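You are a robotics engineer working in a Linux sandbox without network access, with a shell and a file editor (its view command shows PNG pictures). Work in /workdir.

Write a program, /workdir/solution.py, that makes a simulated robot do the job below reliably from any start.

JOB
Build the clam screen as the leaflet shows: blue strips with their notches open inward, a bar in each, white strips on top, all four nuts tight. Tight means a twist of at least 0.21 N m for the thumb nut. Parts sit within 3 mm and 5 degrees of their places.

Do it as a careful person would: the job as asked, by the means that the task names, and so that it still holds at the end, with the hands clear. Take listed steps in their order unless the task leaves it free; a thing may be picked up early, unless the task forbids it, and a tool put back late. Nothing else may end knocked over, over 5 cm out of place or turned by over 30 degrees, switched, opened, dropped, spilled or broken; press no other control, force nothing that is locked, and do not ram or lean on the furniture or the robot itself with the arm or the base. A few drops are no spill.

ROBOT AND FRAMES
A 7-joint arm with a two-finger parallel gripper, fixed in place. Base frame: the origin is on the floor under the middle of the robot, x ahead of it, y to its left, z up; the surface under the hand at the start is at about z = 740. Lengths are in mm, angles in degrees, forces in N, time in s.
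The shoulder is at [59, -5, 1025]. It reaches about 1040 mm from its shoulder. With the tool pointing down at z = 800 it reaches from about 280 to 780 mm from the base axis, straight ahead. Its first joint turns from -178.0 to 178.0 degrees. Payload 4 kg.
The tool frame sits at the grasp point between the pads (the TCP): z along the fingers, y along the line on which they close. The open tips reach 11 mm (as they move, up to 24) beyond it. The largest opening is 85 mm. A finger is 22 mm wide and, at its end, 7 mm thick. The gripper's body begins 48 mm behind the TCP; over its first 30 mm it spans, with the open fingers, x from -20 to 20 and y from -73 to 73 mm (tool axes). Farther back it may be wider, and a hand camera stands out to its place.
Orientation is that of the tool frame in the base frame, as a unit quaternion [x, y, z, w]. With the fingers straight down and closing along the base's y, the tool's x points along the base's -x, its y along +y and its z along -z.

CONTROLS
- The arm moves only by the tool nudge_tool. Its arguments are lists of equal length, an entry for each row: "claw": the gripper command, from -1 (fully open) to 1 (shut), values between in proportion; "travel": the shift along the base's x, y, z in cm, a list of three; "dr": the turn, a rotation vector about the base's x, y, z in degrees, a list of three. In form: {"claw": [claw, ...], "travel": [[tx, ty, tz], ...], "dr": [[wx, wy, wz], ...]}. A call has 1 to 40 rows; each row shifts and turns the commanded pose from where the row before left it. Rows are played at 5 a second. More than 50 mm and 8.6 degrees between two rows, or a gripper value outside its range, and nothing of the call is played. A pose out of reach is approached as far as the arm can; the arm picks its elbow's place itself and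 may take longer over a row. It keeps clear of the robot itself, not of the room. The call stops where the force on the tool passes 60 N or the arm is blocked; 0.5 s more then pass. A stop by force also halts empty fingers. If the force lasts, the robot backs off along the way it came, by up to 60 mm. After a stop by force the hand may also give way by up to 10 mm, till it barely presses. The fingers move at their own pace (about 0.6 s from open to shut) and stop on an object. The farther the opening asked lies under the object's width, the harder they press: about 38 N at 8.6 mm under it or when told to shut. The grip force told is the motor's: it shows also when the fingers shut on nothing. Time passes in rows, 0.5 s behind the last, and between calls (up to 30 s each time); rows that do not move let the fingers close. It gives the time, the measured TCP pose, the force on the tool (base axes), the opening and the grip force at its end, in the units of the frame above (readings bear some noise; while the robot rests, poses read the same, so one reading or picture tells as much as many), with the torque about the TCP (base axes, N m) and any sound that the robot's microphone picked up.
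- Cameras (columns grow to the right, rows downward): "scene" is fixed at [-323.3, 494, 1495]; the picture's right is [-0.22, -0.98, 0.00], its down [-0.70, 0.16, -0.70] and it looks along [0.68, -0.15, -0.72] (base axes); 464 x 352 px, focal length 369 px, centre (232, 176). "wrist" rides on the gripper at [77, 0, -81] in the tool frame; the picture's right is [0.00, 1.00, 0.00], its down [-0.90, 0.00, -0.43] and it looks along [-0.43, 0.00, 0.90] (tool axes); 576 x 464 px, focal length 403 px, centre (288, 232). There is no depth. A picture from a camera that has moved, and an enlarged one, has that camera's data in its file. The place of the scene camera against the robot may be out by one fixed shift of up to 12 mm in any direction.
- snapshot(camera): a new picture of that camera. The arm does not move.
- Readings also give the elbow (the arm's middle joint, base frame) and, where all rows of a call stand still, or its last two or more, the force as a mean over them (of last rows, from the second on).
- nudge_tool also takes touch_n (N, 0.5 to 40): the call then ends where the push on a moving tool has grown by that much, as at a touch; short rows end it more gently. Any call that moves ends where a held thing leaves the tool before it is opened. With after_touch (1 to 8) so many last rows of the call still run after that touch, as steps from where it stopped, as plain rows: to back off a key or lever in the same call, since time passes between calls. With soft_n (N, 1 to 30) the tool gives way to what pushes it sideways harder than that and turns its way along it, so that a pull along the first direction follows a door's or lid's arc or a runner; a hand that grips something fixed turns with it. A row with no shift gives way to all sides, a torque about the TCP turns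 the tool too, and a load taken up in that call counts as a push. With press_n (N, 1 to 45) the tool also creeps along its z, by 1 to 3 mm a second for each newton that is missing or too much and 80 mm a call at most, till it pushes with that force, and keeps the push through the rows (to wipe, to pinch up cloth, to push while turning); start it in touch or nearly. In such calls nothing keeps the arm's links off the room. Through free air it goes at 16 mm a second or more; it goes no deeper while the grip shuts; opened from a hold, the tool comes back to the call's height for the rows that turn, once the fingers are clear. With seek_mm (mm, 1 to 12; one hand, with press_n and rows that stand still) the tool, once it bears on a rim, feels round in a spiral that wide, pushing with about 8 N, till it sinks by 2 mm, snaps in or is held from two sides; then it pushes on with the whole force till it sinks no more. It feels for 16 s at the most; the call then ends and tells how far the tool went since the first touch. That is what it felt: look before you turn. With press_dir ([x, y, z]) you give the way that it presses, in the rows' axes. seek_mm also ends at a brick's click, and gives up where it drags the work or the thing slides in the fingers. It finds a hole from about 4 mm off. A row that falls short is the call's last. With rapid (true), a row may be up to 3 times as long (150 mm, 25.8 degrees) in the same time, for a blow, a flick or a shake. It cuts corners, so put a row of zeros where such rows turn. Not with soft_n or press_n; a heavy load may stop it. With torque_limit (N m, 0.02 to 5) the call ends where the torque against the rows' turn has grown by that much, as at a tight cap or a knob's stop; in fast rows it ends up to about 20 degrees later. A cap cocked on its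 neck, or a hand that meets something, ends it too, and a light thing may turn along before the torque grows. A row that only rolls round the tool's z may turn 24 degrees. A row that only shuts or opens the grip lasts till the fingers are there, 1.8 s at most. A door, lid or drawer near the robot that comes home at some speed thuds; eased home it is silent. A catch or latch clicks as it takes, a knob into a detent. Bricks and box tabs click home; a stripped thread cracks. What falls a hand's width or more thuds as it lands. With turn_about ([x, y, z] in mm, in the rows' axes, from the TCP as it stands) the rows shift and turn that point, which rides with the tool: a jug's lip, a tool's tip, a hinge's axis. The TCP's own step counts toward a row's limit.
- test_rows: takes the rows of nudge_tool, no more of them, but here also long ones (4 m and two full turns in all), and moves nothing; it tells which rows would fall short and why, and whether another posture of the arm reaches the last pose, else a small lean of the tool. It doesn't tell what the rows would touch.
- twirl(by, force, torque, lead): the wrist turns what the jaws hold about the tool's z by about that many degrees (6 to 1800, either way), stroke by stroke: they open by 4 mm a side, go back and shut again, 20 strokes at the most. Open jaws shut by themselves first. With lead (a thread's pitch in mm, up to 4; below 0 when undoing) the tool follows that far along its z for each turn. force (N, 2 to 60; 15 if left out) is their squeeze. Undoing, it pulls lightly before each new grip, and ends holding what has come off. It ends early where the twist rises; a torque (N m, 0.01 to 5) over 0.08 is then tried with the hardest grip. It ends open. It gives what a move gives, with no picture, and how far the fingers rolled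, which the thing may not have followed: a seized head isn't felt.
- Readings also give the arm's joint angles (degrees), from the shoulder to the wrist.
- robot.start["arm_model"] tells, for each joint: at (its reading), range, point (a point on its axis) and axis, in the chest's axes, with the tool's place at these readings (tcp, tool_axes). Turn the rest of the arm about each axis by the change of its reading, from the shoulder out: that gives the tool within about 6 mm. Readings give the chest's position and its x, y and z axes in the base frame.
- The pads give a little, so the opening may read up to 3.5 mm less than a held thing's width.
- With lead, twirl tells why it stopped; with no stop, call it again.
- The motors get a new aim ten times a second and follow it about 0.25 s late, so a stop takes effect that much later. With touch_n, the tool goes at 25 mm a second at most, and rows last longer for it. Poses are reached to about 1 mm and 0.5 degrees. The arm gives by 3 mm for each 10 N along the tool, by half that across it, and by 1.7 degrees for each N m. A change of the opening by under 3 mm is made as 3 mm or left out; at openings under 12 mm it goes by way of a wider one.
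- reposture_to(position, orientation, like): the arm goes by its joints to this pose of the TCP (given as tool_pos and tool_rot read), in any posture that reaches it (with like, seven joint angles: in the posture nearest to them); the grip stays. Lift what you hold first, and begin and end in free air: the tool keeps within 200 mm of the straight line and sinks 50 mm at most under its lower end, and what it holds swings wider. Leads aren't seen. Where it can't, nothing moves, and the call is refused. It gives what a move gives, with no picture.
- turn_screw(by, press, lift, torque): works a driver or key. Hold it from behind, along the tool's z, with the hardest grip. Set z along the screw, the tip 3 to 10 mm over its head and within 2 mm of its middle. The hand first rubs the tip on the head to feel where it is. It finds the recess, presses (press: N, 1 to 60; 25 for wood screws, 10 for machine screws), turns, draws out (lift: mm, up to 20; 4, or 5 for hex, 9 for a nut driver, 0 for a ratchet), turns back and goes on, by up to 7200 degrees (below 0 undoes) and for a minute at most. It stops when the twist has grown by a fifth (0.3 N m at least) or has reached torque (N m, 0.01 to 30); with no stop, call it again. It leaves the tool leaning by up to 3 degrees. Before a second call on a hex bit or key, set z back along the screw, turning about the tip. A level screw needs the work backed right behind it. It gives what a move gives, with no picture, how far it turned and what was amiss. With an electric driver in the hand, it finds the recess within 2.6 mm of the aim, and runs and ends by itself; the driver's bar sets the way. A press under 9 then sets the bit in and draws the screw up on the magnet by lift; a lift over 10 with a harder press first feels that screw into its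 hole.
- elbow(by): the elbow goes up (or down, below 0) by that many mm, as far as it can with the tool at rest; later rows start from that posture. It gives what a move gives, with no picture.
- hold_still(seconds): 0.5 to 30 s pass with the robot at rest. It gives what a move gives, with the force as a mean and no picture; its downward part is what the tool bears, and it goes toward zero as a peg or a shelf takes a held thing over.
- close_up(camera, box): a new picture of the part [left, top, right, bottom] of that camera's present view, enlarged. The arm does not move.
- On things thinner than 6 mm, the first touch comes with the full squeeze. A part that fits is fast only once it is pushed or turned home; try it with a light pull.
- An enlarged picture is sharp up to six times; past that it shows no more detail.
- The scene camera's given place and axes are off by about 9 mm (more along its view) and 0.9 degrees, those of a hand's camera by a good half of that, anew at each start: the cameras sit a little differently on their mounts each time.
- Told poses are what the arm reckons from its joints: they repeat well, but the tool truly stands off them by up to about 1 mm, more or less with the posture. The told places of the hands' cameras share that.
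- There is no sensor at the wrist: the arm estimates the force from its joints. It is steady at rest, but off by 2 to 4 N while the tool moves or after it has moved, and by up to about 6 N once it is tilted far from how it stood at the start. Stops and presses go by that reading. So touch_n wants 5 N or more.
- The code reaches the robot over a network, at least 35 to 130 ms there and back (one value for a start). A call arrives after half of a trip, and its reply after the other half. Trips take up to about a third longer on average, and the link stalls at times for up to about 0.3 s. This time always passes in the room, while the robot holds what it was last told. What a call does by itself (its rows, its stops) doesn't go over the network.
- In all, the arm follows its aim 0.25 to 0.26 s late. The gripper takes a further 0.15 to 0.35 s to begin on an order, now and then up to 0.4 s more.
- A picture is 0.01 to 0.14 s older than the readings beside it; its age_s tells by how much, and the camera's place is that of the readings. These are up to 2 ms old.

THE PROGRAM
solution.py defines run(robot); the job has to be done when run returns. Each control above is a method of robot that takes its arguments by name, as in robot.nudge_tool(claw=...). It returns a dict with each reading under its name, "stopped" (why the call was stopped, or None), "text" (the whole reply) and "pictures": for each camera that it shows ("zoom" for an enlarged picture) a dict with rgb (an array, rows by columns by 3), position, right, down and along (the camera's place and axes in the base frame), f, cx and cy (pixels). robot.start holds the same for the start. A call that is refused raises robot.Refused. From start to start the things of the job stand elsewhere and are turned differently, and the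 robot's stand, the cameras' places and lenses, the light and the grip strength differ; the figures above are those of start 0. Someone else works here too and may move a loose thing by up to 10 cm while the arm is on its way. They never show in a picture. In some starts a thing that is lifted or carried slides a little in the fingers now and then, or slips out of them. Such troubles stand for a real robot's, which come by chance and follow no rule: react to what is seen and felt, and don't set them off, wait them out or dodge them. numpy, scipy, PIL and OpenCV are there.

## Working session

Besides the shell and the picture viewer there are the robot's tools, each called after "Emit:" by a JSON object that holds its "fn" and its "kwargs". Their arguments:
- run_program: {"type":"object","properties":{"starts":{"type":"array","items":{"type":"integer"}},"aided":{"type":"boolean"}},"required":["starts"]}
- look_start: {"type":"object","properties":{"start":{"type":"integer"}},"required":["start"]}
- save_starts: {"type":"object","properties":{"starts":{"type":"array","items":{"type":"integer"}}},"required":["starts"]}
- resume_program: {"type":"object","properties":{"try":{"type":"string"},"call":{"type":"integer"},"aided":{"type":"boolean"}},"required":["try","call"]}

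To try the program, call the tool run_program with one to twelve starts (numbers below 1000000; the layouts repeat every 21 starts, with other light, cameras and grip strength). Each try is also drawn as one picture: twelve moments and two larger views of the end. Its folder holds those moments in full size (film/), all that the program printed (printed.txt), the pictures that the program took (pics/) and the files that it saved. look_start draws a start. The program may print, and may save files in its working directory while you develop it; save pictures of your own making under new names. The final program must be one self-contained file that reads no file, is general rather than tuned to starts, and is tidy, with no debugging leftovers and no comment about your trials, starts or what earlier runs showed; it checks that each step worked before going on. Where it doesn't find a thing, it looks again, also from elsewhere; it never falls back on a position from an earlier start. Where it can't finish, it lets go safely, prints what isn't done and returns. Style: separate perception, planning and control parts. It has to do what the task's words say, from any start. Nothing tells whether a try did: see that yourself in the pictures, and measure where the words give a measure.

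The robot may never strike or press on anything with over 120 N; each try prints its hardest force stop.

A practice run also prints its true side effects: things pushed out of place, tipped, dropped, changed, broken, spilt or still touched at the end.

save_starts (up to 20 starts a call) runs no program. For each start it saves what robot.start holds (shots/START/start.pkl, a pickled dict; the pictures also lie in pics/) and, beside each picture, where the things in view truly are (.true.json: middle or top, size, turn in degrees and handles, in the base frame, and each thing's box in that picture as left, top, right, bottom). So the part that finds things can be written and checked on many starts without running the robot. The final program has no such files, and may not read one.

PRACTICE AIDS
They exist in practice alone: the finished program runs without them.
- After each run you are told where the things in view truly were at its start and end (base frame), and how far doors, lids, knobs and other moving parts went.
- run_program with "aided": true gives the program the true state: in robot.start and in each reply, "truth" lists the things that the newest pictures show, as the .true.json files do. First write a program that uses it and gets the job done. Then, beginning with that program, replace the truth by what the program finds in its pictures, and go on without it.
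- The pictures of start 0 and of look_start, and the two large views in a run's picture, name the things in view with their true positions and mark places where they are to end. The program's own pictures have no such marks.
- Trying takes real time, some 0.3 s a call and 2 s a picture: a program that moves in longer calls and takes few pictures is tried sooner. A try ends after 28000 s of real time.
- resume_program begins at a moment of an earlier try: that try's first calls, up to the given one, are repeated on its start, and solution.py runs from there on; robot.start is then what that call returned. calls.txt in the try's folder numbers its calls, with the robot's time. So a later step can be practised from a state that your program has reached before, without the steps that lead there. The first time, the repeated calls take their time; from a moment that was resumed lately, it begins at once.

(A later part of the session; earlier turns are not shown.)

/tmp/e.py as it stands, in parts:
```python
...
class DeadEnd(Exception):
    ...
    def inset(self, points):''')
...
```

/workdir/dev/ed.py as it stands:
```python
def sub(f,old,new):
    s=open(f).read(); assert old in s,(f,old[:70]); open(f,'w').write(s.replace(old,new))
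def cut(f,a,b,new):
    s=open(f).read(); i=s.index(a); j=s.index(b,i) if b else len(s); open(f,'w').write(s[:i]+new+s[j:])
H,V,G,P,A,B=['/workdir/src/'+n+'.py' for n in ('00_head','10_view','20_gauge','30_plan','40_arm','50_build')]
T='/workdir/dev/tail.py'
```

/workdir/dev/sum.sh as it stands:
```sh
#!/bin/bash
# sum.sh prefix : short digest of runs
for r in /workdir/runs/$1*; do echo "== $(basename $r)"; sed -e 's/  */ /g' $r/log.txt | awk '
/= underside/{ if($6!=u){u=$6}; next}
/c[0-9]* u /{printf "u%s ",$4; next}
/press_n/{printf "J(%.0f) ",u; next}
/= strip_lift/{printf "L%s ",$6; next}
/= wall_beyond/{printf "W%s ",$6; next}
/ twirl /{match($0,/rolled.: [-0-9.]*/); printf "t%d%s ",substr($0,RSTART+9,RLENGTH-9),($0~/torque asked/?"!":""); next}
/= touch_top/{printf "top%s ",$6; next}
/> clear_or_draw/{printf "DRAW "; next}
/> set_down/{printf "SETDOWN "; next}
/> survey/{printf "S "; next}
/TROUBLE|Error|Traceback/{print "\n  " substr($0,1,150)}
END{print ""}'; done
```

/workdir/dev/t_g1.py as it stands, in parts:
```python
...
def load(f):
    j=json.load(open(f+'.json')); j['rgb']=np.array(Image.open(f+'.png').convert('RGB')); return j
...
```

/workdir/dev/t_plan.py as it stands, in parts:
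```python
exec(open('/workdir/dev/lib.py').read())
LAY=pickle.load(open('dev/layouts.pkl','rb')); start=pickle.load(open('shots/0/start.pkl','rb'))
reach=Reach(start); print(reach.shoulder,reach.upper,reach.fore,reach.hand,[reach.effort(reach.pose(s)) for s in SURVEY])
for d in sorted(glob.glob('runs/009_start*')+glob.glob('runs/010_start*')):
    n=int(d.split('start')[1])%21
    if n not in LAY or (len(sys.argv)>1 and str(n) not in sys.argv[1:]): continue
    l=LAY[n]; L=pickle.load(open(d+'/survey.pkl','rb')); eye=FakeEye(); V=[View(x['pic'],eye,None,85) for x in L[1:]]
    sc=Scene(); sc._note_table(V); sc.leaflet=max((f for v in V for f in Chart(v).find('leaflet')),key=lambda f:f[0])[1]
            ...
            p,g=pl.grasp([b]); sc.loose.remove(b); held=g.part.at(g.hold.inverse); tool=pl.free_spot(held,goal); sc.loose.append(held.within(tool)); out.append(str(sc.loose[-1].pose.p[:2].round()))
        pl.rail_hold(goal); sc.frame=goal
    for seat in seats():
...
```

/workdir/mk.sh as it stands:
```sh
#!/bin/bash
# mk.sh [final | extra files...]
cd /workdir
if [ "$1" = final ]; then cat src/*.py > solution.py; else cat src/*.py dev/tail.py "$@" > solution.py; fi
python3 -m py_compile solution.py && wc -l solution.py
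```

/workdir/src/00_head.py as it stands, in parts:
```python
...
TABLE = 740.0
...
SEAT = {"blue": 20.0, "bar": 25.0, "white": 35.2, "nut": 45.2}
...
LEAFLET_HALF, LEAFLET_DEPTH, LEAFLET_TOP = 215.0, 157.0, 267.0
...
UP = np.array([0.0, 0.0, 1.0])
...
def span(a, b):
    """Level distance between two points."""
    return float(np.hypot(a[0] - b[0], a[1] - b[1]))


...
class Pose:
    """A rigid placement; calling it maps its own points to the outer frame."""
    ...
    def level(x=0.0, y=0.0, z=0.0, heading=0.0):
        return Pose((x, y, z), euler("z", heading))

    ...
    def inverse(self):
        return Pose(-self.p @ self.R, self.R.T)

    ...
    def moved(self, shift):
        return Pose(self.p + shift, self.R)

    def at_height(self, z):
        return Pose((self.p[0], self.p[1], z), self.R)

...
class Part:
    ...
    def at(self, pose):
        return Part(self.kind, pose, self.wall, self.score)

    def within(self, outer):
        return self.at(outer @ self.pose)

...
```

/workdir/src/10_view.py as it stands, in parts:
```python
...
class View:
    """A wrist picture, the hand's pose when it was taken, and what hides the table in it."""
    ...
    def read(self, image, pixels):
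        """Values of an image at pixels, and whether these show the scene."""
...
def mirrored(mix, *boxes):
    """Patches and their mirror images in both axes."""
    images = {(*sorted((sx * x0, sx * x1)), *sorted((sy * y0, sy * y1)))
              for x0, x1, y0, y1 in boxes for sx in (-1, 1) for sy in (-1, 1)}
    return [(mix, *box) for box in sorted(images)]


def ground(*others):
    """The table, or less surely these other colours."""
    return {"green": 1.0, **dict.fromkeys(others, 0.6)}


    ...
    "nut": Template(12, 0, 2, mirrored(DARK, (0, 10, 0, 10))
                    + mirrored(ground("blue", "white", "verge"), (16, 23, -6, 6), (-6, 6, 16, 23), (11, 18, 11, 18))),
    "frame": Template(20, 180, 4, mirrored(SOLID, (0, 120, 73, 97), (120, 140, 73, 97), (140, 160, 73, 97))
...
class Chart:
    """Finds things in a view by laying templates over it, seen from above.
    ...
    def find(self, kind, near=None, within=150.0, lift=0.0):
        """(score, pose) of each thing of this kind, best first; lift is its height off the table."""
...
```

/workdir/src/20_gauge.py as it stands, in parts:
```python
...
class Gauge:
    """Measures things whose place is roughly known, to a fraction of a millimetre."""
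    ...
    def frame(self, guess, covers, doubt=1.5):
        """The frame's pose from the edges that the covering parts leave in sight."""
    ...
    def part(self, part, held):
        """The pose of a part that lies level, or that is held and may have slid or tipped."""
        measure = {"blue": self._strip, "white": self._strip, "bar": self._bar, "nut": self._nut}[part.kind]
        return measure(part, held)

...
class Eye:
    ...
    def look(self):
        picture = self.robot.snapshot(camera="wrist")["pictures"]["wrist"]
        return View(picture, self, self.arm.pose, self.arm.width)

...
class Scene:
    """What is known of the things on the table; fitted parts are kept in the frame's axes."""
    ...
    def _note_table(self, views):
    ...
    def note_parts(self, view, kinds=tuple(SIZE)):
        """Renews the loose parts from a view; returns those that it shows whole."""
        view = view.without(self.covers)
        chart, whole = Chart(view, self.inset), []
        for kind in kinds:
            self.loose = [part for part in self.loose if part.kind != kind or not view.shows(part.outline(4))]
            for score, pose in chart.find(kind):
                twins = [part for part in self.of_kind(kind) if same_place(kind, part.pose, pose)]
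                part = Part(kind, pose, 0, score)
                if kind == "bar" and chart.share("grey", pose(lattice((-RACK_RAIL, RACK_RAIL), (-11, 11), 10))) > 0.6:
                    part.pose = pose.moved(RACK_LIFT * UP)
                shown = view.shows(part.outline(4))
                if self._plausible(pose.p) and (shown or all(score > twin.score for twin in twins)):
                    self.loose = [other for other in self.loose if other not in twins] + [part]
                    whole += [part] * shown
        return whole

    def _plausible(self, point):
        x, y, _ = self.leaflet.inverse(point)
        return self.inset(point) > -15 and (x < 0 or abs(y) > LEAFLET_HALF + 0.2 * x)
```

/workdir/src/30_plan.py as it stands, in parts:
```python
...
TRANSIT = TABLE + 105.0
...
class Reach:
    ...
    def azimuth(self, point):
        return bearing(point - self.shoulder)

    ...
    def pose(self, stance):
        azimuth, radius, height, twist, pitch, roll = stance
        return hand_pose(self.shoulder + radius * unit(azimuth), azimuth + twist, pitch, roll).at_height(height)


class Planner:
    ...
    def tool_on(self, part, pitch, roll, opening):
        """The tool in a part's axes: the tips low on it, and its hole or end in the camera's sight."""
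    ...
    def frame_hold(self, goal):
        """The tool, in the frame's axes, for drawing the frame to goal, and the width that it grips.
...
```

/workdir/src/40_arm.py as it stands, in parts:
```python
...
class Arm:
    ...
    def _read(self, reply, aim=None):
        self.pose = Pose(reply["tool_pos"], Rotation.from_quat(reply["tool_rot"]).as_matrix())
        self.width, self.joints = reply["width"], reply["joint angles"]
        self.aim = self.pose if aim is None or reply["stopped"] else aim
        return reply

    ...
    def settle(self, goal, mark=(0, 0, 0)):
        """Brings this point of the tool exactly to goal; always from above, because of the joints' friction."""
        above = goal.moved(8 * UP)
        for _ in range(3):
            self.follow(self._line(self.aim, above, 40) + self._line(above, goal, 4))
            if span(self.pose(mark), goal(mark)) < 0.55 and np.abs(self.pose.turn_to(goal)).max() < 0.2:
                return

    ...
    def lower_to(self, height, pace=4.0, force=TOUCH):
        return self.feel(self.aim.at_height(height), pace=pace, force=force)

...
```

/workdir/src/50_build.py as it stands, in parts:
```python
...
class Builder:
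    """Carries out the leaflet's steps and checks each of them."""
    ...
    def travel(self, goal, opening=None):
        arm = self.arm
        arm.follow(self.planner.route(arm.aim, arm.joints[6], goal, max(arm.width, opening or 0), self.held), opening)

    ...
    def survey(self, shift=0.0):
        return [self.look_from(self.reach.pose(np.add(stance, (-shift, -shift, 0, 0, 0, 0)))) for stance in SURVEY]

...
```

```bash
cd /workdir && python3 - <<'E'
exec(open('/workdir/dev/ed.py').read())
sub(V,'''+ mirrored(ground("blue", "white", "verge"), (16, 23, -6, 6), (-6, 6, 16, 23), (11, 18, 11, 18))),''',
'''+ mirrored({**ground("blue", "white"), "verge": 0.85},
                               (16, 23, -6, 6), (-6, 6, 16, 23), (11, 18, 11, 18))),''')
sub('/workdir/dev/t_plan.py','pl.rail_hold(goal)','pl.frame_hold(goal)')
E
cat > /tmp/t.py <<'E'
exec(open('/workdir/dev/lib.py').read())
LAY=pickle.load(open('dev/layouts.pkl','rb'))
for d in sorted(glob.glob('runs/009_start*')+glob.glob('runs/010_start*')):
    n=int(d.split('start')[1])%21
    L=pickle.load(open(d+'/survey.pkl','rb')); eye=FakeEye(); V=[View(x['pic'],eye,None,85) for x in L[1:]]
    sc=Scene(); sc._note_table(V); sc.leaflet=max((f for v in V for f in Chart(v).find('leaflet')),key=lambda f:f[0])[1]; sc.frame=Pose()
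    for v in V: sc.note_parts(v,('nut',))
    T=[c for k,c,y in truths(L) if k=='nut']
    print(n,len(V),len(T),[(round(p.score,2),round(min(span(p.pose.p,c) for c in T)),round(float(sc.inset(p.pose.p))),round(span(p.pose.p,(59,-5)))) for p in sc.loose],flush=True)
E
python3 /tmp/t.py
```

```text
0 8 4 [(0.96, 10, 26, 372), (0.97, 11, 38, 348), (0.97, 14, 47, 362), (0.94, 12, 106, 507)]
1 8 4 [(0.97, 8, 71, 431), (0.96, 8, 68, 383), (0.96, 8, 91, 417), (0.96, 7, 140, 482)]
2 8 3 [(0.97, 84, 105, 373), (0.96, 2, 22, 289), (0.96, 2, 46, 318), (0.91, 3, 0, 342)]
3 8 3 [(0.96, 7, 64, 349), (0.96, 61, 47, 361), (0.97, 8, 24, 296), (0.94, 8, 30, 457)]
4 8 3 [(0.81, 638, -4, 1116), (0.95, 9, 51, 436), (0.96, 80, 65, 434), (0.95, 8, 53, 431), (0.96, 8, 73, 501)]
5 8 3 [(0.95, 59, 54, 377), (0.96, 8, 73, 389), (0.96, 8, 118, 435), (0.95, 7, 33, 357)]
6 8 3 [(0.96, 3, 71, 535), (0.96, 2, 87, 569), (0.96, 3, 30, 535), (0.92, 75, 14, 487)]
7 8 4 [(0.71, 407, -6, 931), (0.71, 558, -7, 965), (0.91, 3, 12, 225), (0.95, 2, 49, 241), (0.94, 4, 84, 478), (0.96, 5, 136, 521), (0.76, 364, -8, 782), (0.74, 352, -6, 793)]
8 8 3 [(0.96, 3, 119, 436), (0.96, 96, 29, 347), (0.96, 3, 86, 445), (0.94, 3, 131, 465)]
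9 8 3 [(0.95, 161, 18, 342), (0.95, 10, 70, 445), (0.96, 9, 60, 430), (0.96, 8, 85, 492)]
10 8 4 [(0.96, 9, 86, 350), (0.95, 9, 46, 310), (0.95, 7, 115, 447), (0.94, 8, 79, 360)]
11 8 3 [(0.95, 71, 37, 367), (0.96, 10, 62, 375), (0.95, 9, 78, 414), (0.93, 11, 125, 562)]
12 8 3 [(0.97, 5, 87, 461), (0.91, 154, 4, 309), (0.96, 5, 27, 293), (0.95, 5, 23, 310)]
13 8 3 [(0.94, 6, 146, 380), (0.95, 8, 77, 327), (0.94, 5, 59, 445), (0.74, 67, 82, 293), (0.74, 284, -2, 709), (0.71, 286, -2, 687), (0.71, 283, -2, 696)]
14 8 4 [(0.96, 6, 46, 319), (0.96, 6, 66, 448), (0.96, 7, 92, 583), (0.95, 5, 69, 354)]
15 8 4 [(0.98, 8, 22, 338), (0.97, 6, 83, 405), (0.96, 6, 54, 393), (0.97, 7, 147, 502)]
16 8 3 [(0.96, 7, 79, 348), (0.96, 7, 36, 440), (0.95, 8, 87, 382), (0.95, 77, 18, 316)]
17 8 3 [(0.82, 597, -4, 1133), (0.79, 595, -3, 1121), (0.96, 87, 25, 433), (0.93, 11, 44, 456), (0.96, 9, 87, 543), (0.96, 10, 60, 545)]Traceback (most recent call last):
  File "/tmp/t.py", line 5, in <module>
    L=pickle.load(open(d+'/survey.pkl','rb')); eye=FakeEye(); V=[View(x['pic'],eye,None,85) for x in L[1:]]
                  ~~~~^^^^^^^^^^^^^^^^^^^^^^
FileNotFoundError: [Errno 2] No such file or directory: 'runs/010_start123/survey.pkl'
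```

```bash
cd /workdir && python3 - <<'E'
exec(open('/workdir/dev/ed.py').read())
sub(G,'if self._plausible(pose.p) and','if self._plausible(part) and')
cut(G,'    def _plausible',None,'''    def _plausible(self, part):
        """Whether a find lies on the table and not behind the leaflet; at the very edge it has to be a clear one."""
        x, y, _ = self.leaflet.inverse(part.pose.p)
        on_table = self.inset(part.pose.p) > (-15 if part.score > 0.86 else 5)
        return on_table and (x < 0 or abs(y) > LEAFLET_HALF + 0.2 * x)
''')
E
python3 dev/t_plan.py 2 4 6 7 8 13 15 17
cat > /tmp/x3.py <<'E'
_b = Builder.build
def _build(self):
    _b(self)
    if abs(self.scene.frame.p[0] - 381) > 8: return
    for seat in self.scene.fitted[-4:]:
        nut = seat.within(self.scene.frame); nut = nut.at(Pose.level(*nut.pose.p[:2], TABLE + SEAT["nut"], self.reach.azimuth(nut.pose.p)))
        grip = self.planner.tool_on(nut, 0, 0, 44)
        self.travel((nut.pose @ grip).at_height(TRANSIT), 44)
        tool = Gauge(self.eye.look()).part(nut, held=False) @ grip
        self.arm.settle(tool.moved(16 * UP)); self.arm.lower_to(tool.p[2]); self.arm.grip(0)
        out = []
        for d in [0] + [0.5] * 6 + [1] * 3 + [3] * 3:
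            o = self.arm._read(self.arm.robot.nudge_tool(claw=[1, 1], travel=[[0, 0, 0]] * 2, dr=[[0, 0, d], [0, 0, 0]])); out.append(o["wrist_torque"][2])
        print("undo torque", out); self.arm.grip(44)
Builder.build = _build
E
./mk.sh /tmp/x3.py
```

```text
[  60.1    0.  1024.7] 420.7913734857217 314.45985435346114 309.5002746363889 [7.556325084064621e-18, 4.7004624755482664e-17, 4.0215861042800047e-17, 3.0091814495049375e-18, 1.0851795270526884e-17, 2.9985699418705383e-17, 5.009895870131207e-17, 7.944449892486798e-18, 2.637245257195704e-18, 3.6359034188327555e-18, 4.14596401430339e-19]
2 b0 b0 b0 b0 b0 b0o20 b0 b0 b0 b0 w0 w0 n-7 n-7 n-7 [nut: list index out] t3
4 b7 b7o34 b0o20 b0 b0 b7o20 b-7 b-7/-8 b7/15 b-7/-15 w0 w7 n0 n0 n0 [nut: list index out] t3
6 drag 136 12 nuts 3 t3.9 [695.  78.] [ 84. 690.] [310. 450.] b0 b-14 b0o20 b0 b0o20 b0 b0 b0 b0o20 b7 w-20 w-20 n0 n0 n0 [nut: list index out] t9
7 b0 b0 b0 b0 b0o20 b0 b0o20 b-7o20 b-7 b-7/-8 w0 w0 n0 n0 n-14 n-20 t3
8 drag 29 21 nuts 0 t0.3 b0 b0 b0o20 b0 b0 b0 b0o20 b0/8 b0/15 b0/-15 w0 w0 n0 n0 n7o38 [nut: list index out] t3
13 b0 b0 b0o20 b0 b0 b0o20 b0 b0o20 b0 b0 w0 w0 n0 n-7 n-7 [nut: list index out] t3
15 b0 b0 b0 b7 b7 b7/8 b-7o20 b7/15 b-14 b-20 w0 w14 n0 n0 n-7 n-7 t3
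17 drag 62 -15 nuts 0 t0.2 b7 b0 b7o20 b7 b7 b7o20 b7o20 b7 b14o20 b14 w0 w0 n7 n0 n7 [nut: list index out] t3
1768 solution.py
```

Emit:
{"fn": "run_program", "kwargs": {"starts": [44,48,49,46]}}

```text
start 44: the program ran to its end; ended at 1462 s after 438 calls; force stops 0; side effects: none; picture: runs/018_start44/film.png
truly, at the start (base frame, mm): screen frame middle [381.0, 407.0, 769.0], turned -44.0 degrees; steel bar middle [-9.0, 639.0, 750.0], turned -17.0 degrees; steel bar middle [19.0, 627.0, 750.0], turned -17.0 degrees; steel bar middle [48.0, 619.0, 750.0], turned -17.0 degrees; steel bar middle [78.0, 614.0, 750.0], turned -17.0 degrees; steel bar middle [106.0, 606.0, 750.0], turned -17.0 degrees; steel bar middle [134.0, 594.0, 750.0], turned -17.0 degrees; steel bar middle [162.0, 583.0, 750.0], turned -17.0 degrees; steel bar middle [191.0, 575.0, 750.0], turned -17.0 degrees; notched strip middle [507.0, 211.0, 748.0], turned 50.0 degrees; clamp strip middle [653.0, 164.0, 745.0], turned 54.0 degrees; notched strip middle [572.0, 187.0, 748.0], turned 45.0 degrees; clamp strip middle [757.0, 94.0, 745.0], turned -120.0 degrees; thumb nut middle [279.0, 183.0, 748.0], turned 91.0 degrees; thumb nut middle [94.0, 337.0, 748.0], turned -89.0 degrees; thumb nut middle [234.0, 262.0, 748.0], turned 56.0 degrees
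truly, at the end (base frame, mm): screen frame middle [380.0, 406.0, 769.0], turned -45.0 degrees; steel bar middle [302.0, 482.0, 770.0], turned -44.0 degrees; steel bar middle [347.0, 439.0, 770.0], turned -44.0 degrees; steel bar middle [324.0, 460.0, 770.0], turned -44.0 degrees; steel bar middle [391.0, 395.0, 770.0], turned -44.0 degrees; steel bar middle [369.0, 417.0, 770.0], turned -44.0 degrees; steel bar middle [413.0, 373.0, 770.0], turned -44.0 degrees; steel bar middle [435.0, 351.0, 770.0], turned -44.0 degrees; steel bar middle [457.0, 330.0, 770.0], turned -44.0 degrees; notched strip middle [440.0, 468.0, 768.0], turned -45.0 degrees; clamp strip middle [321.0, 346.0, 780.0], turned 136.0 degrees; notched strip middle [320.0, 345.0, 768.0], turned 135.0 degrees; clamp strip middle [440.0, 468.0, 780.0], turned 135.0 degrees; thumb nut middle [338.0, 567.0, 794.0], turned 116.0 degrees; thumb nut middle [542.0, 367.0, 794.0], turned -149.0 degrees; thumb nut middle [423.0, 245.0, 794.0], turned 26.0 degrees
undo torque [0.29, -0.05, -0.15, 0.16, 0.12, -0.16, -0.12, -0.08, 0.12, 0.31, -0.11, 0.31, -0.01]
undo torque [0.51, 0.3, 0.09, 0.06, 0.15, 0.26, 0.27, 0.22, 0.19, 0.1, 0.24, 0.56, -0.12]
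undo torque [0.21, 0.21, 0.36, 0.42, 0.16, 0.3, 0.33, 0.36, 0.09, 0.27, -0.05, 0.13, 0.22]
undo torque [-0.05, -0.17, -0.08, -0.03, -0.14, -0.07, 0.05, -0.14, -0.21, -0.24, 0.08, 0.0, 0.14]
troubles: 1

start 48: the program ran to its end; ended at 956 s after 315 calls; force stops 0; side effects: none; picture: runs/018_start48/film.png
truly, at the start (base frame, mm): screen frame middle [614.0, 460.0, 769.0], turned -60.0 degrees; steel bar middle [198.0, 666.0, 750.0], turned -28.0 degrees; steel bar middle [224.0, 650.0, 750.0], turned -28.0 degrees; steel bar middle [251.0, 637.0, 750.0], turned -28.0 degrees; steel bar middle [279.0, 626.0, 750.0], turned -28.0 degrees; steel bar middle [306.0, 613.0, 750.0], turned -28.0 degrees; steel bar middle [331.0, 597.0, 750.0], turned -28.0 degrees; steel bar middle [357.0, 580.0, 750.0], turned -28.0 degrees; steel bar middle [384.0, 568.0, 750.0], turned -28.0 degrees; notched strip middle [727.0, 266.0, 748.0], turned 46.0 degrees; clamp strip middle [874.0, 229.0, 745.0], turned 44.0 degrees; notched strip middle [837.0, 259.0, 748.0], turned -135.0 degrees; clamp strip middle [899.0, 155.0, 745.0], turned 41.0 degrees; thumb nut middle [482.0, 320.0, 748.0], turned -93.0 degrees; thumb nut middle [558.0, 264.0, 748.0], turned -56.0 degrees; thumb nut middle [556.0, 184.0, 748.0], turned 130.0 degrees
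truly, at the end (base frame, mm): screen frame middle [524.0, 357.0, 769.0], turned -46.0 degrees; steel bar middle [198.0, 666.0, 750.0], turned -28.0 degrees; steel bar middle [224.0, 650.0, 750.0], turned -28.0 degrees; steel bar middle [251.0, 637.0, 750.0], turned -28.0 degrees; steel bar middle [279.0, 626.0, 750.0], turned -28.0 degrees; steel bar middle [306.0, 613.0, 750.0], turned -28.0 degrees; steel bar middle [331.0, 597.0, 750.0], turned -28.0 degrees; steel bar middle [357.0, 580.0, 750.0], turned -28.0 degrees; steel bar middle [384.0, 568.0, 750.0], turned -28.0 degrees; notched strip middle [463.0, 297.0, 768.0], turned 134.0 degrees; clamp strip middle [874.0, 229.0, 745.0], turned 44.0 degrees; notched strip middle [585.0, 417.0, 768.0], turned -46.0 degrees; clamp strip middle [899.0, 155.0, 745.0], turned 41.0 degrees; thumb nut middle [696.0, 78.0, 748.0], turned -67.0 degrees; thumb nut middle [310.0, 451.0, 748.0], turned -25.0 degrees; thumb nut middle [85.0, 690.0, 748.0], turned -159.0 degrees
Not finished: the blue strip binds on the studs. Still to fit: blue, bar, bar, bar, bar, bar, bar, bar, bar, white, white, nut, nut, nut, nut.
troubles: 9

start 49: the program ran to its end; ended at 1301 s after 328 calls; force stops 0; side effects: none; picture: runs/018_start49/film.png
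truly, at the start (base frame, mm): screen frame middle [450.0, 149.0, 769.0], turned -87.0 degrees; steel bar middle [521.0, 592.0, 750.0], turned -83.0 degrees; steel bar middle [522.0, 562.0, 750.0], turned -83.0 degrees; steel bar middle [527.0, 532.0, 750.0], turned -83.0 degrees; steel bar middle [534.0, 503.0, 750.0], turned -83.0 degrees; steel bar middle [538.0, 473.0, 750.0], turned -83.0 degrees; steel bar middle [538.0, 443.0, 750.0], turned -83.0 degrees; steel bar middle [539.0, 413.0, 750.0], turned -83.0 degrees; steel bar middle [545.0, 383.0, 750.0], turned -83.0 degrees; notched strip middle [455.0, -75.0, 748.0], turned 1.0 degrees; clamp strip middle [428.0, -175.0, 745.0], turned 1.0 degrees; notched strip middle [452.0, -124.0, 748.0], turned 0.0 degrees; clamp strip middle [559.0, -356.0, 745.0], turned 20.0 degrees; thumb nut middle [390.0, 403.0, 748.0], turned 152.0 degrees; thumb nut middle [264.0, -97.0, 748.0], turned -2.0 degrees; thumb nut middle [336.0, 389.0, 748.0], turned -99.0 degrees
truly, at the end (base frame, mm): screen frame middle [449.0, 148.0, 769.0], turned -87.0 degrees; steel bar middle [442.0, 256.0, 770.0], turned 93.0 degrees; steel bar middle [444.0, 226.0, 770.0], turned 93.0 degrees; steel bar middle [447.0, 195.0, 770.0], turned 93.0 degrees; steel bar middle [448.0, 164.0, 770.0], turned 93.0 degrees; steel bar middle [450.0, 133.0, 770.0], turned -87.0 degrees; steel bar middle [451.0, 102.0, 770.0], turned -87.0 degrees; steel bar middle [453.0, 71.0, 770.0], turned -87.0 degrees; steel bar middle [454.0, 40.0, 770.0], turned -87.0 degrees; notched strip middle [534.0, 153.0, 768.0], turned -87.0 degrees; clamp strip middle [534.0, 153.0, 780.0], turned 93.0 degrees; notched strip middle [364.0, 143.0, 768.0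], turned 93.0 degrees; clamp strip middle [364.0, 143.0, 780.0], turned 93.0 degrees; thumb nut middle [542.0, 10.0, 794.0], turned 75.0 degrees; thumb nut middle [525.0, 295.0, 794.0], turned 37.0 degrees; thumb nut middle [355.0, 285.0, 794.0], turned -141.0 degrees
troubles: 1

start 46: the program ran to its end; ended at 274 s after 140 calls; force stops 0; side effects: none; picture: runs/018_start46/film.png
truly, at the start (base frame, mm): screen frame middle [452.0, 437.0, 769.0], turned -45.0 degrees; steel bar middle [199.0, 780.0, 750.0], turned -62.0 degrees; steel bar middle [210.0, 752.0, 750.0], turned -62.0 degrees; steel bar middle [226.0, 727.0, 750.0], turned -62.0 degrees; steel bar middle [243.0, 702.0, 750.0], turned -62.0 degrees; steel bar middle [258.0, 676.0, 750.0], turned -62.0 degrees; steel bar middle [270.0, 648.0, 750.0], turned -62.0 degrees; steel bar middle [281.0, 620.0, 750.0], turned -62.0 degrees; steel bar middle [297.0, 595.0, 750.0], turned -62.0 degrees; notched strip middle [639.0, 258.0, 748.0], turned 49.0 degrees; clamp strip middle [701.0, 172.0, 745.0], turned 46.0 degrees; notched strip middle [662.0, 194.0, 748.0], turned 44.0 degrees; clamp strip middle [763.0, 101.0, 745.0], turned 52.0 degrees; thumb nut middle [290.0, 353.0, 748.0], turned -142.0 degrees; thumb nut middle [205.0, 468.0, 748.0], turned 107.0 degrees; thumb nut middle [435.0, 202.0, 748.0], turned 89.0 degrees
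truly, at the end (base frame, mm): screen frame middle [452.0, 437.0, 769.0], turned -45.0 degrees; steel bar middle [199.0, 780.0, 750.0], turned -62.0 degrees; steel bar middle [210.0, 752.0, 750.0], turned -62.0 degrees; steel bar middle [226.0, 727.0, 750.0], turned -62.0 degrees; steel bar middle [243.0, 702.0, 750.0], turned -62.0 degrees; steel bar middle [258.0, 676.0, 750.0], turned -62.0 degrees; steel bar middle [270.0, 648.0, 750.0], turned -62.0 degrees; steel bar middle [281.0, 620.0, 750.0], turned -62.0 degrees; steel bar middle [297.0, 595.0, 750.0], turned -62.0 degrees; notched strip middle [556.0, 223.0, 748.0], turned 49.0 degrees; clamp strip middle [701.0, 172.0, 745.0], turned 46.0 degrees; notched strip middle [391.0, 376.0, 768.0], turned 135.0 degrees; clamp strip middle [763.0, 101.0, 745.0], turned 52.0 degrees; thumb nut middle [290.0, 353.0, 748.0], turned -142.0 degrees; thumb nut middle [205.0, 468.0, 748.0], turned 107.0 degrees; thumb nut middle [435.0, 202.0, 748.0], turned 89.0 degrees
Not finished: can't find a loose blue part. Still to fit: blue, bar, bar, bar, bar, bar, bar, bar, bar, white, white, nut, nut, nut, nut.
troubles: 1
```

```bash
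cd /workdir; dev/sum.sh 018
```

```text
== 018_start44
S u28.5 L18.19 top1.30 top1.30 L1.54 u19.3 L1.65 u25.2 W3.86 u25.0 W4.09 u24.8 W3.81 u25.0 W3.90 u24.8 W4.11 u24.7 W4.06 u25.3 W3.60 u25.6 W3.88 u35.1 L1.58 
   412.5 c220 !! TROUBLE part pic67 no white strip where it should be
S u41.5 L0.99 u51.2 t891 t750 t509! J(58) u51.4 t910 t900 t373! J(58) u51.1 t940 t900 t322! u51.1 t910 t900 t372! 
== 018_start46
S u19.3 L1.26 
   127.6 c60 !! TROUBLE part pic24 no blue strip where it should be
S S S 
== 018_start48
S DRAW SETDOWN DRAW SETDOWN DRAW SETDOWN DRAW SETDOWN DRAW u19.6 L0.29 u40.2 L21.49 top22.10 top22.00 L21.57 top22.10 top22.10 L21.58 top21.90 top22.10 
   335.0 c139 !! TROUBLE check_strip pic39 the blue strip binds on the studs
u40.2 L21.57 top22.00 top22.00 L21.63 top22.00 top22.00 L21.46 top22.10 top22.10 
   405.9 c160 !! TROUBLE check_strip pic43 the blue strip binds on the studs
u40.2 L21.21 top22.00 top22.00 L21.35 top22.00 top22.10 L21.42 top21.90 top21.90 
   481.6 c181 !! TROUBLE check_strip pic47 the blue strip binds on the studs
u40.2 L21.38 top21.80 top22.10 L21.26 top22.10 top22.10 L21.54 top22.10 top22.00 
   557.8 c202 !! TROUBLE check_strip pic51 the blue strip binds on the studs
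u40.2 L21.12 top22.00 top22.10 L20.79 top22.20 top22.20 L20.95 top22.00 top22.20 
   633.9 c223 !! TROUBLE check_strip pic55 the blue strip binds on the studs
u40.2 L20.75 top22.00 top22.30 L20.89 top22.10 top22.10 L20.79 top22.00 top22.00 
   704.8 c244 !! TROUBLE check_strip pic59 the blue strip binds on the studs
u40.2 L21.16 top22.00 top22.00 L21.30 top22.00 top22.10 L21.21 top22.20 top22.10 
   781.2 c265 !! TROUBLE check_strip pic63 the blue strip binds on the studs
u40.2 L21.04 top22.00 top22.20 L20.92 top22.30 top22.20 L21.11 top22.10 top22.30 
   864.1 c288 !! TROUBLE check_strip pic67 the blue strip binds on the studs
u40.2 L21.12 top22.00 top22.20 L21.32 top22.10 top22.10 L21.13 top22.20 top22.00 
   951.5 c312 !! TROUBLE check_strip pic71 the blue strip binds on the studs

== 018_start49
S u40.6 L2.69 u20.2 L2.88 u25.4 W3.61 u24.7 W3.84 u26.5 W3.75 u25.9 W4.03 u25.4 W4.05 u25.2 W3.94 u24.9 W3.98 u26.9 W3.35 
   375.0 c197 !! TROUBLE part pic61 no white strip where it should be
u34.8 L0.22 u41.8 L2.01 u51.4 t930 t720 t505! u51.5 t930 t900 t360! J(59) u52.4 t950 t900 t322! J(59) u53.0 t910 t720 t540! 
```

```bash
cd /workdir && cat mk.sh && wc -l src/*.py dev/*.py && cat src/00_head.py src/10_view.py
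```

```text
#!/bin/bash
# mk.sh [final | extra files...]
cd /workdir
if [ "$1" = final ]; then cat src/*.py > solution.py; else cat src/*.py dev/tail.py "$@" > solution.py; fi
python3 -m py_compile solution.py && wc -l solution.py
   172 src/00_head.py
   270 src/10_view.py
   338 src/20_gauge.py
   396 src/30_plan.py
   104 src/40_arm.py
   382 src/50_build.py
    68 dev/base.py
     5 dev/dump.py
     6 dev/ed.py
    20 dev/geo.py
    50 dev/geo2.py
    42 dev/geo3.py
    57 dev/geo4.py
    54 dev/lib.py
    14 dev/mk_layouts.py
    10 dev/mont.py
    12 dev/plot_layouts.py
    11 dev/rep.py
     9 dev/res.py
    21 dev/t_chart.py
    32 dev/t_g1.py
    27 dev/t_plan.py
    91 dev/tail.py
  2191 total
"""Builds the clam screen: blue strips, eight bars, white strips, four thumb nuts.

The parts are dimensions, geometry, perception (Chart, Gauge, Eye), planning
(Planner), control (Arm) and the job itself (Builder). Lengths are in mm and
angles in degrees. A part's own x runs along it, its z points up, and its
origin is the middle of its underside.
"""
import contextlib
import copy
import itertools
from dataclasses import dataclass
from functools import cached_property

import cv2
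import numpy as np
from scipy.spatial import ConvexHull, KDTree
from scipy.spatial.transform import Rotation

# ---------------------------------------------------------------- dimensions

TABLE = 740.0

FRAME_HALF = (166.0, 100.0)
RAIL_INNER, RAIL_TOP = 70.0, 20.0
PLATE_INNER, PLATE_TOP = 162.0, 34.0
STUD_X, STUD_Y, STUD_TOP = 143.0, 85.0, 57.5

SIZE = {
    "blue": (316.0, 22.0, 15.2),
    "white": (316.0, 22.0, 10.0),
    "bar": (183.0, 10.0, 10.0),
    "nut": (28.0, 28.0, 17.0),
}
COUNT = {"blue": 2, "bar": 8, "white": 2, "nut": 4}
SEAT = {"blue": 20.0, "bar": 25.0, "white": 35.2, "nut": 45.2}
STRIP_HOLE, NUT_HOLE = 3.65, 3.2
TOOTH_TOP, TEETH_END = 13.0, 122.0
NOTCHES = (np.arange(8) - 3.5) * 31.0
RACK_LIFT, RACK_RAIL = 5.0, 56.0
NUT_ENTRY, THREAD = 6.0, 1.0
LEAFLET_HALF, LEAFLET_DEPTH, LEAFLET_TOP = 215.0, 157.0, 267.0

FULL_OPENING = 85.0
UP = np.array([0.0, 0.0, 1.0])


class Trouble(Exception):
    """A step did not work out; looking again and retrying may mend it."""


class Slip(Trouble):
    """The held part has left the fingers."""


class DeadEnd(Exception):
    """There is no point in trying again."""


# ------------------------------------------------------------------ geometry

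def wrap(angle, period=360.0):
    return (angle + period / 2) % period - period / 2


def unit(heading):
    a = np.radians(heading)
    return np.stack([np.cos(a), np.sin(a), np.zeros_like(a)], -1)


def bearing(vector):
    return float(np.degrees(np.arctan2(vector[1], vector[0])))


def span(a, b):
    """Level distance between two points."""
    return float(np.hypot(a[0] - b[0], a[1] - b[1]))


def euler(axes, *angles):
    return Rotation.from_euler(axes, angles if len(angles) > 1 else angles[0],
                               degrees=True).as_matrix()


def lattice(xs, ys, zs):
    """All points with these coordinates, as rows."""
    axes = np.meshgrid(xs, ys, zs, indexing="ij")
    return np.stack(axes, -1).reshape(-1, 3).astype(float)


class Pose:
    """A rigid placement; calling it maps its own points to the outer frame."""

    def __init__(self, p=(0, 0, 0), R=np.eye(3)):
        self.p = np.array(p, float)
        self.R = np.array(R, float)

    @staticmethod
    def level(x=0.0, y=0.0, z=0.0, heading=0.0):
        return Pose((x, y, z), euler("z", heading))

    @staticmethod
    def step(six):
        """From a shift and a rotation vector."""
        return Pose(six[:3], Rotation.from_rotvec(six[3:], degrees=True).as_matrix())

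    def __call__(self, points):
        return np.asarray(points, float) @ self.R.T + self.p

    def __matmul__(self, other):
        return Pose(self(other.p), self.R @ other.R)

    @property
    def inverse(self):
        return Pose(-self.p @ self.R, self.R.T)

    @property
    def heading(self):
        return bearing(self.R[:, 0])

    def moved(self, shift):
        return Pose(self.p + shift, self.R)

    def at_height(self, z):
        return Pose((self.p[0], self.p[1], z), self.R)

    def turn_to(self, other):
        return Rotation.from_matrix(other.R @ self.R.T).as_rotvec(degrees=True)

    def toward(self, other, share):
        turn = Rotation.from_rotvec(share * self.turn_to(other), degrees=True)
        return Pose(self.p + share * (other.p - self.p), turn.as_matrix() @ self.R)


@dataclass(eq=False)
class Part:
    """A loose, held or fitted part; wall is the closed side of a blue strip in its own y."""
    kind: str
    pose: Pose
    wall: int = 0
    score: float = 1.0

    def at(self, pose):
        return Part(self.kind, pose, self.wall, self.score)

    def within(self, outer):
        return self.at(outer @ self.pose)

    def turned(self, angle):
        """The same part, described with its x pointing another way."""
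        wall = self.wall if angle == 0 else -self.wall
        return Part(self.kind, self.pose @ Pose.level(heading=angle), wall, self.score)

    def outline(self, margin=0.0, count=9):
        """Points along the four long edges of its box."""
        length, width, height = SIZE[self.kind]
        return self.pose(lattice(np.linspace(-1, 1, count) * (length / 2 + margin),
                                 (-width / 2 - margin, width / 2 + margin), (0, height + margin)))


FINGERS_DOWN = np.diag([1.0, -1.0, -1.0])


def hand_pose(p, heading, pitch=0.0, roll=0.0):
    """The tool pointing down, camera toward heading; pitch swings the fingers that way."""
    return Pose(p, euler("ZXY", heading, roll, -pitch) @ FINGERS_DOWN)


def hand_angles(pose):
    heading, roll, pitch = Rotation.from_matrix(pose.R @ FINGERS_DOWN).as_euler("ZXY", degrees=True)
    return heading, -pitch, roll


# ---------------------------------------------------------------- perception

def fingertip(opening):
    """How far the fingers reach beyond the TCP."""
    return float(np.interp(opening, (0, 30, 55, FULL_OPENING), (23, 22, 18, 10)))


def ramp(value, low, high):
    return np.clip((value - low) / (high - low), 0, 1)


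def told_pose(picture):
    axes = np.c_[picture["right"], picture["down"], picture["along"]]
    return Pose(picture["position"], Rotation.from_matrix(axes).as_matrix())


class View:
    """A wrist picture, the hand's pose when it was taken, and what hides the table in it."""

    def __init__(self, picture, eye, reading, opening):
        self.rgb = picture["rgb"].astype(np.float32)
        self.focal = picture["f"]
        self.middle = np.array([picture["cx"], picture["cy"]]) - 0.5
        self.eye, self.told, self.reading = eye, told_pose(picture), reading
        self.clear = np.zeros(self.rgb.shape[:2], np.uint8)
        self.clear[3:-3, 3:-3] = 1
        self._hide_fingers(opening)

    @property
    def tool(self):
        return self.told.moved(-self.eye.offset) @ self.eye.nominal.inverse

    @property
    def camera(self):
        return self.tool @ self.eye.mount

    def project(self, points, camera=None):
        local = (camera or self.camera).inverse(points)
        return self.middle + self.focal * local[..., :2] / np.maximum(local[..., 2:], 5.0)

    def cast(self, pixels, z):
        """Where the rays of these pixels meet the level z, at most 1.2 m from the camera."""
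        flat = (np.asarray(pixels, float) - self.middle) / self.focal
        camera = self.camera
        rays = np.concatenate([flat, np.ones_like(flat[..., :1])], -1) @ camera.R.T
        return camera.p + rays * np.minimum((camera.p[2] - z) / np.maximum(-rays[..., 2:], 1e-3), 1200)

    def without(self, parts):
        """The same view with these parts blanked out."""
        view = copy.copy(self)
        view.clear = self.clear.copy()
        for part in parts:
            outline = part.outline(1.0)
            for k in range(0, len(outline) - 4, 4):
                view._hide(outline[k:k + 8])
        return view

    def shows(self, points):
        return bool(self.read(self.clear, self.project(points))[1].all())

    def _hide(self, points):
        if self.camera.inverse(points)[:, 2].min() > 10:
            hull = cv2.convexHull(self.project(points).round().astype(np.int32))
            cv2.fillConvexPoly(self.clear, hull, 0)

    def _hide_fingers(self, opening):
        slack, tip, inner = 2.0, fingertip(opening), opening / 2
        for side in (-1, 1):
            joints = ((11, inner + 8, tip), (11, inner + 22, tip - 22), (20, inner + 45, tip - 62))
            self._hide(self.tool(np.vstack([
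                lattice((-x - slack, x + slack), (side * (inner - slack), side * (y + slack)), z + slack)
                for x, y, z in joints])))

    def read(self, image, pixels):
        """Values of an image at pixels, and whether these show the scene."""
        pixels = np.asarray(pixels, np.float32)
        grid = pixels if pixels.ndim == 3 else pixels.reshape(1, -1, 2)
        values = cv2.remap(image, grid, None, cv2.INTER_LINEAR, borderMode=cv2.BORDER_REPLICATE)
        seen = cv2.remap(self.clear, grid, None, cv2.INTER_NEAREST) > 0
        shape = pixels.shape[:-1]
        return values.reshape(shape + image.shape[2:]), seen.reshape(shape)

    @cached_property
    def table_colour(self):
        pixels = self.rgb[::4, ::4].reshape(-1, 3)
        green = pixels[:, 1] > 1.15 * np.maximum(pixels[:, 0], pixels[:, 2]) + 4
        if green.mean() > 0.03:
            self.eye.table_colour = np.percentile(pixels[green], 60, axis=0)
        return self.eye.table_colour

    @cached_property
    def tones(self):
        """Contrast images, about 1 on the named colour and 0 on its usual background."""
        red, green, blue = cv2.split(cv2.GaussianBlur(self.rgb, (0, 0), 0.7))
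        table = self.table_colour
        greenness = (green - (red + blue) / 2) / (table[1] - (table[0] + table[2]) / 2)
        light = (red + green + blue + 30) / (table.sum() + 30)
        blueness = (blue - (red + green) / 2) / (0.8 * table[1])
        return {
            "steel": -greenness,
            "blue": blueness,
            "white": (red - table[0]) / (0.8 * table[1]),
            "grey": ramp(greenness / light, 0.8, 0.15) * ramp(blueness / light, 0.65, 0.3),
            "light": light,
        }

    @cached_property
    def classes(self):
        """How far each pixel belongs to each of CLASSES."""
        tones = self.tones
        light, grey = tones["light"], tones["grey"]
        return cv2.merge([ramp(-tones["steel"] / light, 0.15, 0.8), ramp(tones["blue"] / light, 0.3, 0.65),
                          grey, grey * ramp(light, 1.05, 1.35), grey * ramp(light, 0.95, 0.7)])


CLASSES = ("green", "blue", "grey", "white", "dark")
LAYERS = CLASSES + ("verge",)


@dataclass
class Template:
    """How a thing looks from above: patches (colour mix, x0, x1, y0, y1) on a level."""
    level: float
    period: float
    cell: float
    patches: list
    enough: float = 0.7


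def mirrored(mix, *boxes):
    """Patches and their mirror images in both axes."""
    images = {(*sorted((sx * x0, sx * x1)), *sorted((sy * y0, sy * y1)))
              for x0, x1, y0, y1 in boxes for sx in (-1, 1) for sy in (-1, 1)}
    return [(mix, *box) for box in sorted(images)]


def ground(*others):
    """The table, or less surely these other colours."""
    return {"green": 1.0, **dict.fromkeys(others, 0.6)}


def strip_template(kind, level, *others):
    return Template(level, 180, 3, mirrored({kind: 1.0}, (0, 135, -9, 9), (135, 156, -9, 9))
                    + mirrored(ground(*others), (0, 150, 14, 21), (161, 171, -9, 9)))


GREY, SOLID, DARK = {"grey": 1.0}, {"grey": 1.0, "blue": 1.0}, {"dark": 1.0}
TEMPLATES = {
    "blue": strip_template("blue", 10, "grey"),
    "white": strip_template("white", 8, "blue", "dark"),
    "bar": Template(12, 180, 2, mirrored(GREY, (0, 45, -3, 3), (72, 90, -3, 3))
                    + mirrored(ground("blue"), (70, 92, 5, 13), (93, 103, -4, 4))),
    "nut": Template(12, 0, 2, mirrored(DARK, (0, 10, 0, 10))
                    + mirrored({**ground("blue", "white"), "verge": 0.85},
                               (16, 23, -6, 6), (-6, 6, 16, 23), (11, 18, 11, 18))),
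    "frame": Template(20, 180, 4, mirrored(SOLID, (0, 120, 73, 97), (120, 140, 73, 97), (140, 160, 73, 97))
                      + mirrored(ground(), (0, 144, 48, 64), (120, 144, -48, 48))
                      + mirrored(ground("white"), (0, 150, 104, 116))
                      + mirrored(ground("white", "blue"), (172, 184, -96, 96))),
    "leaflet": Template(0, 360, 6, [({"white": 1.0}, 2, 14, y, y + 105) for y in range(-210, 210, 105)]
                        + [(GREY, 14, 80, -200, 200), (ground("dark"), -12, -2, -200, 200),
                           (ground(), -6, 8, 220, 240), (ground(), -6, 8, -240, -220)]),
}


def likeness(fits):
    """One score from the fits of all patches; the worst of them counts extra."""
    return 0.6 * np.mean(fits, 0) + 0.4 * np.min(fits, 0)


def same_place(kind, a, b):
    x, y, _ = np.abs(b.inverse(a.p))
    return (x < SIZE[kind][0] / 2 + 8 and y < SIZE[kind][1] / 2 + 10) if kind in SIZE else x + y < 200


class Chart:
    """Finds things in a view by laying templates over it, seen from above.

    Given inset (how far inside the table's edge places lie), the verge just beyond the edge counts as
    background whatever its colour.
    """

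    UNSEEN = 0.45

    def __init__(self, view, inset=None):
        self.view, self.inset = view, inset

    def colours(self, points):
        """The colour classes at these places, and whether they are in sight."""
        return self.view.read(self.view.classes, self.view.project(points))

    def _fits(self, points, mixes):
        classes, seen = self.colours(points)
        weights = np.array([[mix.get(name, 0.0) for name in LAYERS] for mix in mixes], np.float32)
        fits = classes @ weights[:, :-1].T
        if self.inset and weights[:, -1].any():
            fits = np.maximum(fits, (np.abs(self.inset(points) + 14) < 14)[..., None] * weights[:, -1])
        return np.where(seen[..., None], np.minimum(fits, 1), np.float32(self.UNSEEN))

    def find(self, kind, near=None, within=150.0, lift=0.0):
        """(score, pose) of each thing of this kind, best first; lift is its height off the table."""
        template = TEMPLATES[kind]
        z = TABLE + template.level + lift
        if near is None:
            rows, columns = self.view.clear.shape
            outline = self.view.cast(lattice((0, columns), (0, rows), 0)[:, :2], z)
            near = outline.mean(0)
            within = min(600.0, max(span(corner, near) for corner in outline) * 0.8)
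        found = []
        for pose in self._peaks(template, near, within, z):
            if all(not same_place(kind, pose, other) for _, other in found):
                score, pose = self.polish(kind, pose.at_height(TABLE + lift))
                if score > template.enough and all(not same_place(kind, pose, other) for _, other in found):
                    found.append((score, pose))
        return sorted(found, key=lambda item: -item[0])

    def share(self, name, points):
        """How much of these places has the named colour."""
        classes, seen = self.colours(points)
        return float(classes[seen, CLASSES.index(name)].mean()) if seen.any() else 0.0

    def _peaks(self, template, middle, within, z):
        mixes = [patch[0] for patch in template.patches]
        distinct = [mix for k, mix in enumerate(mixes) if mix not in mixes[:k]]
        boxes = np.rint(np.array([patch[1:] for patch in template.patches]) / template.cell).astype(int)
        rim, half = np.abs(boxes).max() + 1, int(within / template.cell)
        steps = np.arange(-half - rim, half + rim + 1) * template.cell
        size, count = len(steps), 2 * half + 1
        chart = self._fits(lattice(middle[0] + steps, middle[1] + steps, z).reshape(size, size, 3), distinct)
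        layers = [np.ascontiguousarray(chart[..., k]) for k in range(len(distinct))]
        peaks = []
        for heading in np.arange(0, max(template.period, 1), 3.0):
            turn = cv2.getRotationMatrix2D(((size - 1) / 2,) * 2, -heading, 1.0)
            sums = [cv2.integral(cv2.warpAffine(layer, turn, (size, size)), sdepth=cv2.CV_32F) for layer in layers]
            fits = []
            for mix, (x0, x1, y0, y1) in zip(mixes, boxes + rim):
                s = sums[distinct.index(mix)]
                strips = s[x1:x1 + count] - s[x0:x0 + count]
                fits.append((strips[:, y1:y1 + count] - strips[:, y0:y0 + count]) / np.float32((x1 - x0) * (y1 - y0)))
            score = likeness(fits)
            best = (score > template.enough - 0.08) & (score >= cv2.dilate(score, np.ones((9, 9), np.uint8)))
            axes = Pose.level(middle[0], middle[1], z, heading)
            for i, j in np.argwhere(best):
                peaks.append((score[i, j], axes @ Pose(np.r_[(np.array([i, j]) - half - 0.5) * template.cell, 0])))
        return [pose for _, pose in sorted(peaks, key=lambda peak: -peak[0])[:80]]

    def polish(self, kind, pose):
        """The best fit of the template close to this pose, and its score."""
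        template = TEMPLATES[kind]
        samples = [lattice(np.linspace(x0, x1, int(min((x1 - x0) / 1.5, 16)) + 2),
                           np.linspace(y0, y1, int(min((y1 - y0) / 1.5, 16)) + 2), template.level)
                   for _, x0, x1, y0, y1 in template.patches]
        owner = np.repeat(np.arange(len(samples)), [len(s) for s in samples])
        points, mixes = np.vstack(samples), [patch[0] for patch in template.patches]

        def fits(at):
            values = self._fits(at(points), mixes)[np.arange(len(owner)), owner]
            return np.bincount(owner, values) / np.bincount(owner)

        moves = [(1, 0, 0), (0, 1, 0), (0, 0, 0.5)][:3 if template.period else 2]
        best = fits(pose).mean()
        for scale in (2.0, 2.0, 1.0, 1.0, 0.5, 0.25):
            for (x, y, turn), way in itertools.product(moves, (scale, -scale)):
                trial = pose @ Pose.level(x * way, y * way, 0, turn * way)
                value = fits(trial).mean()
                if value > best:
                    best, pose = value, trial
        return float(likeness(fits(pose))), pose
```

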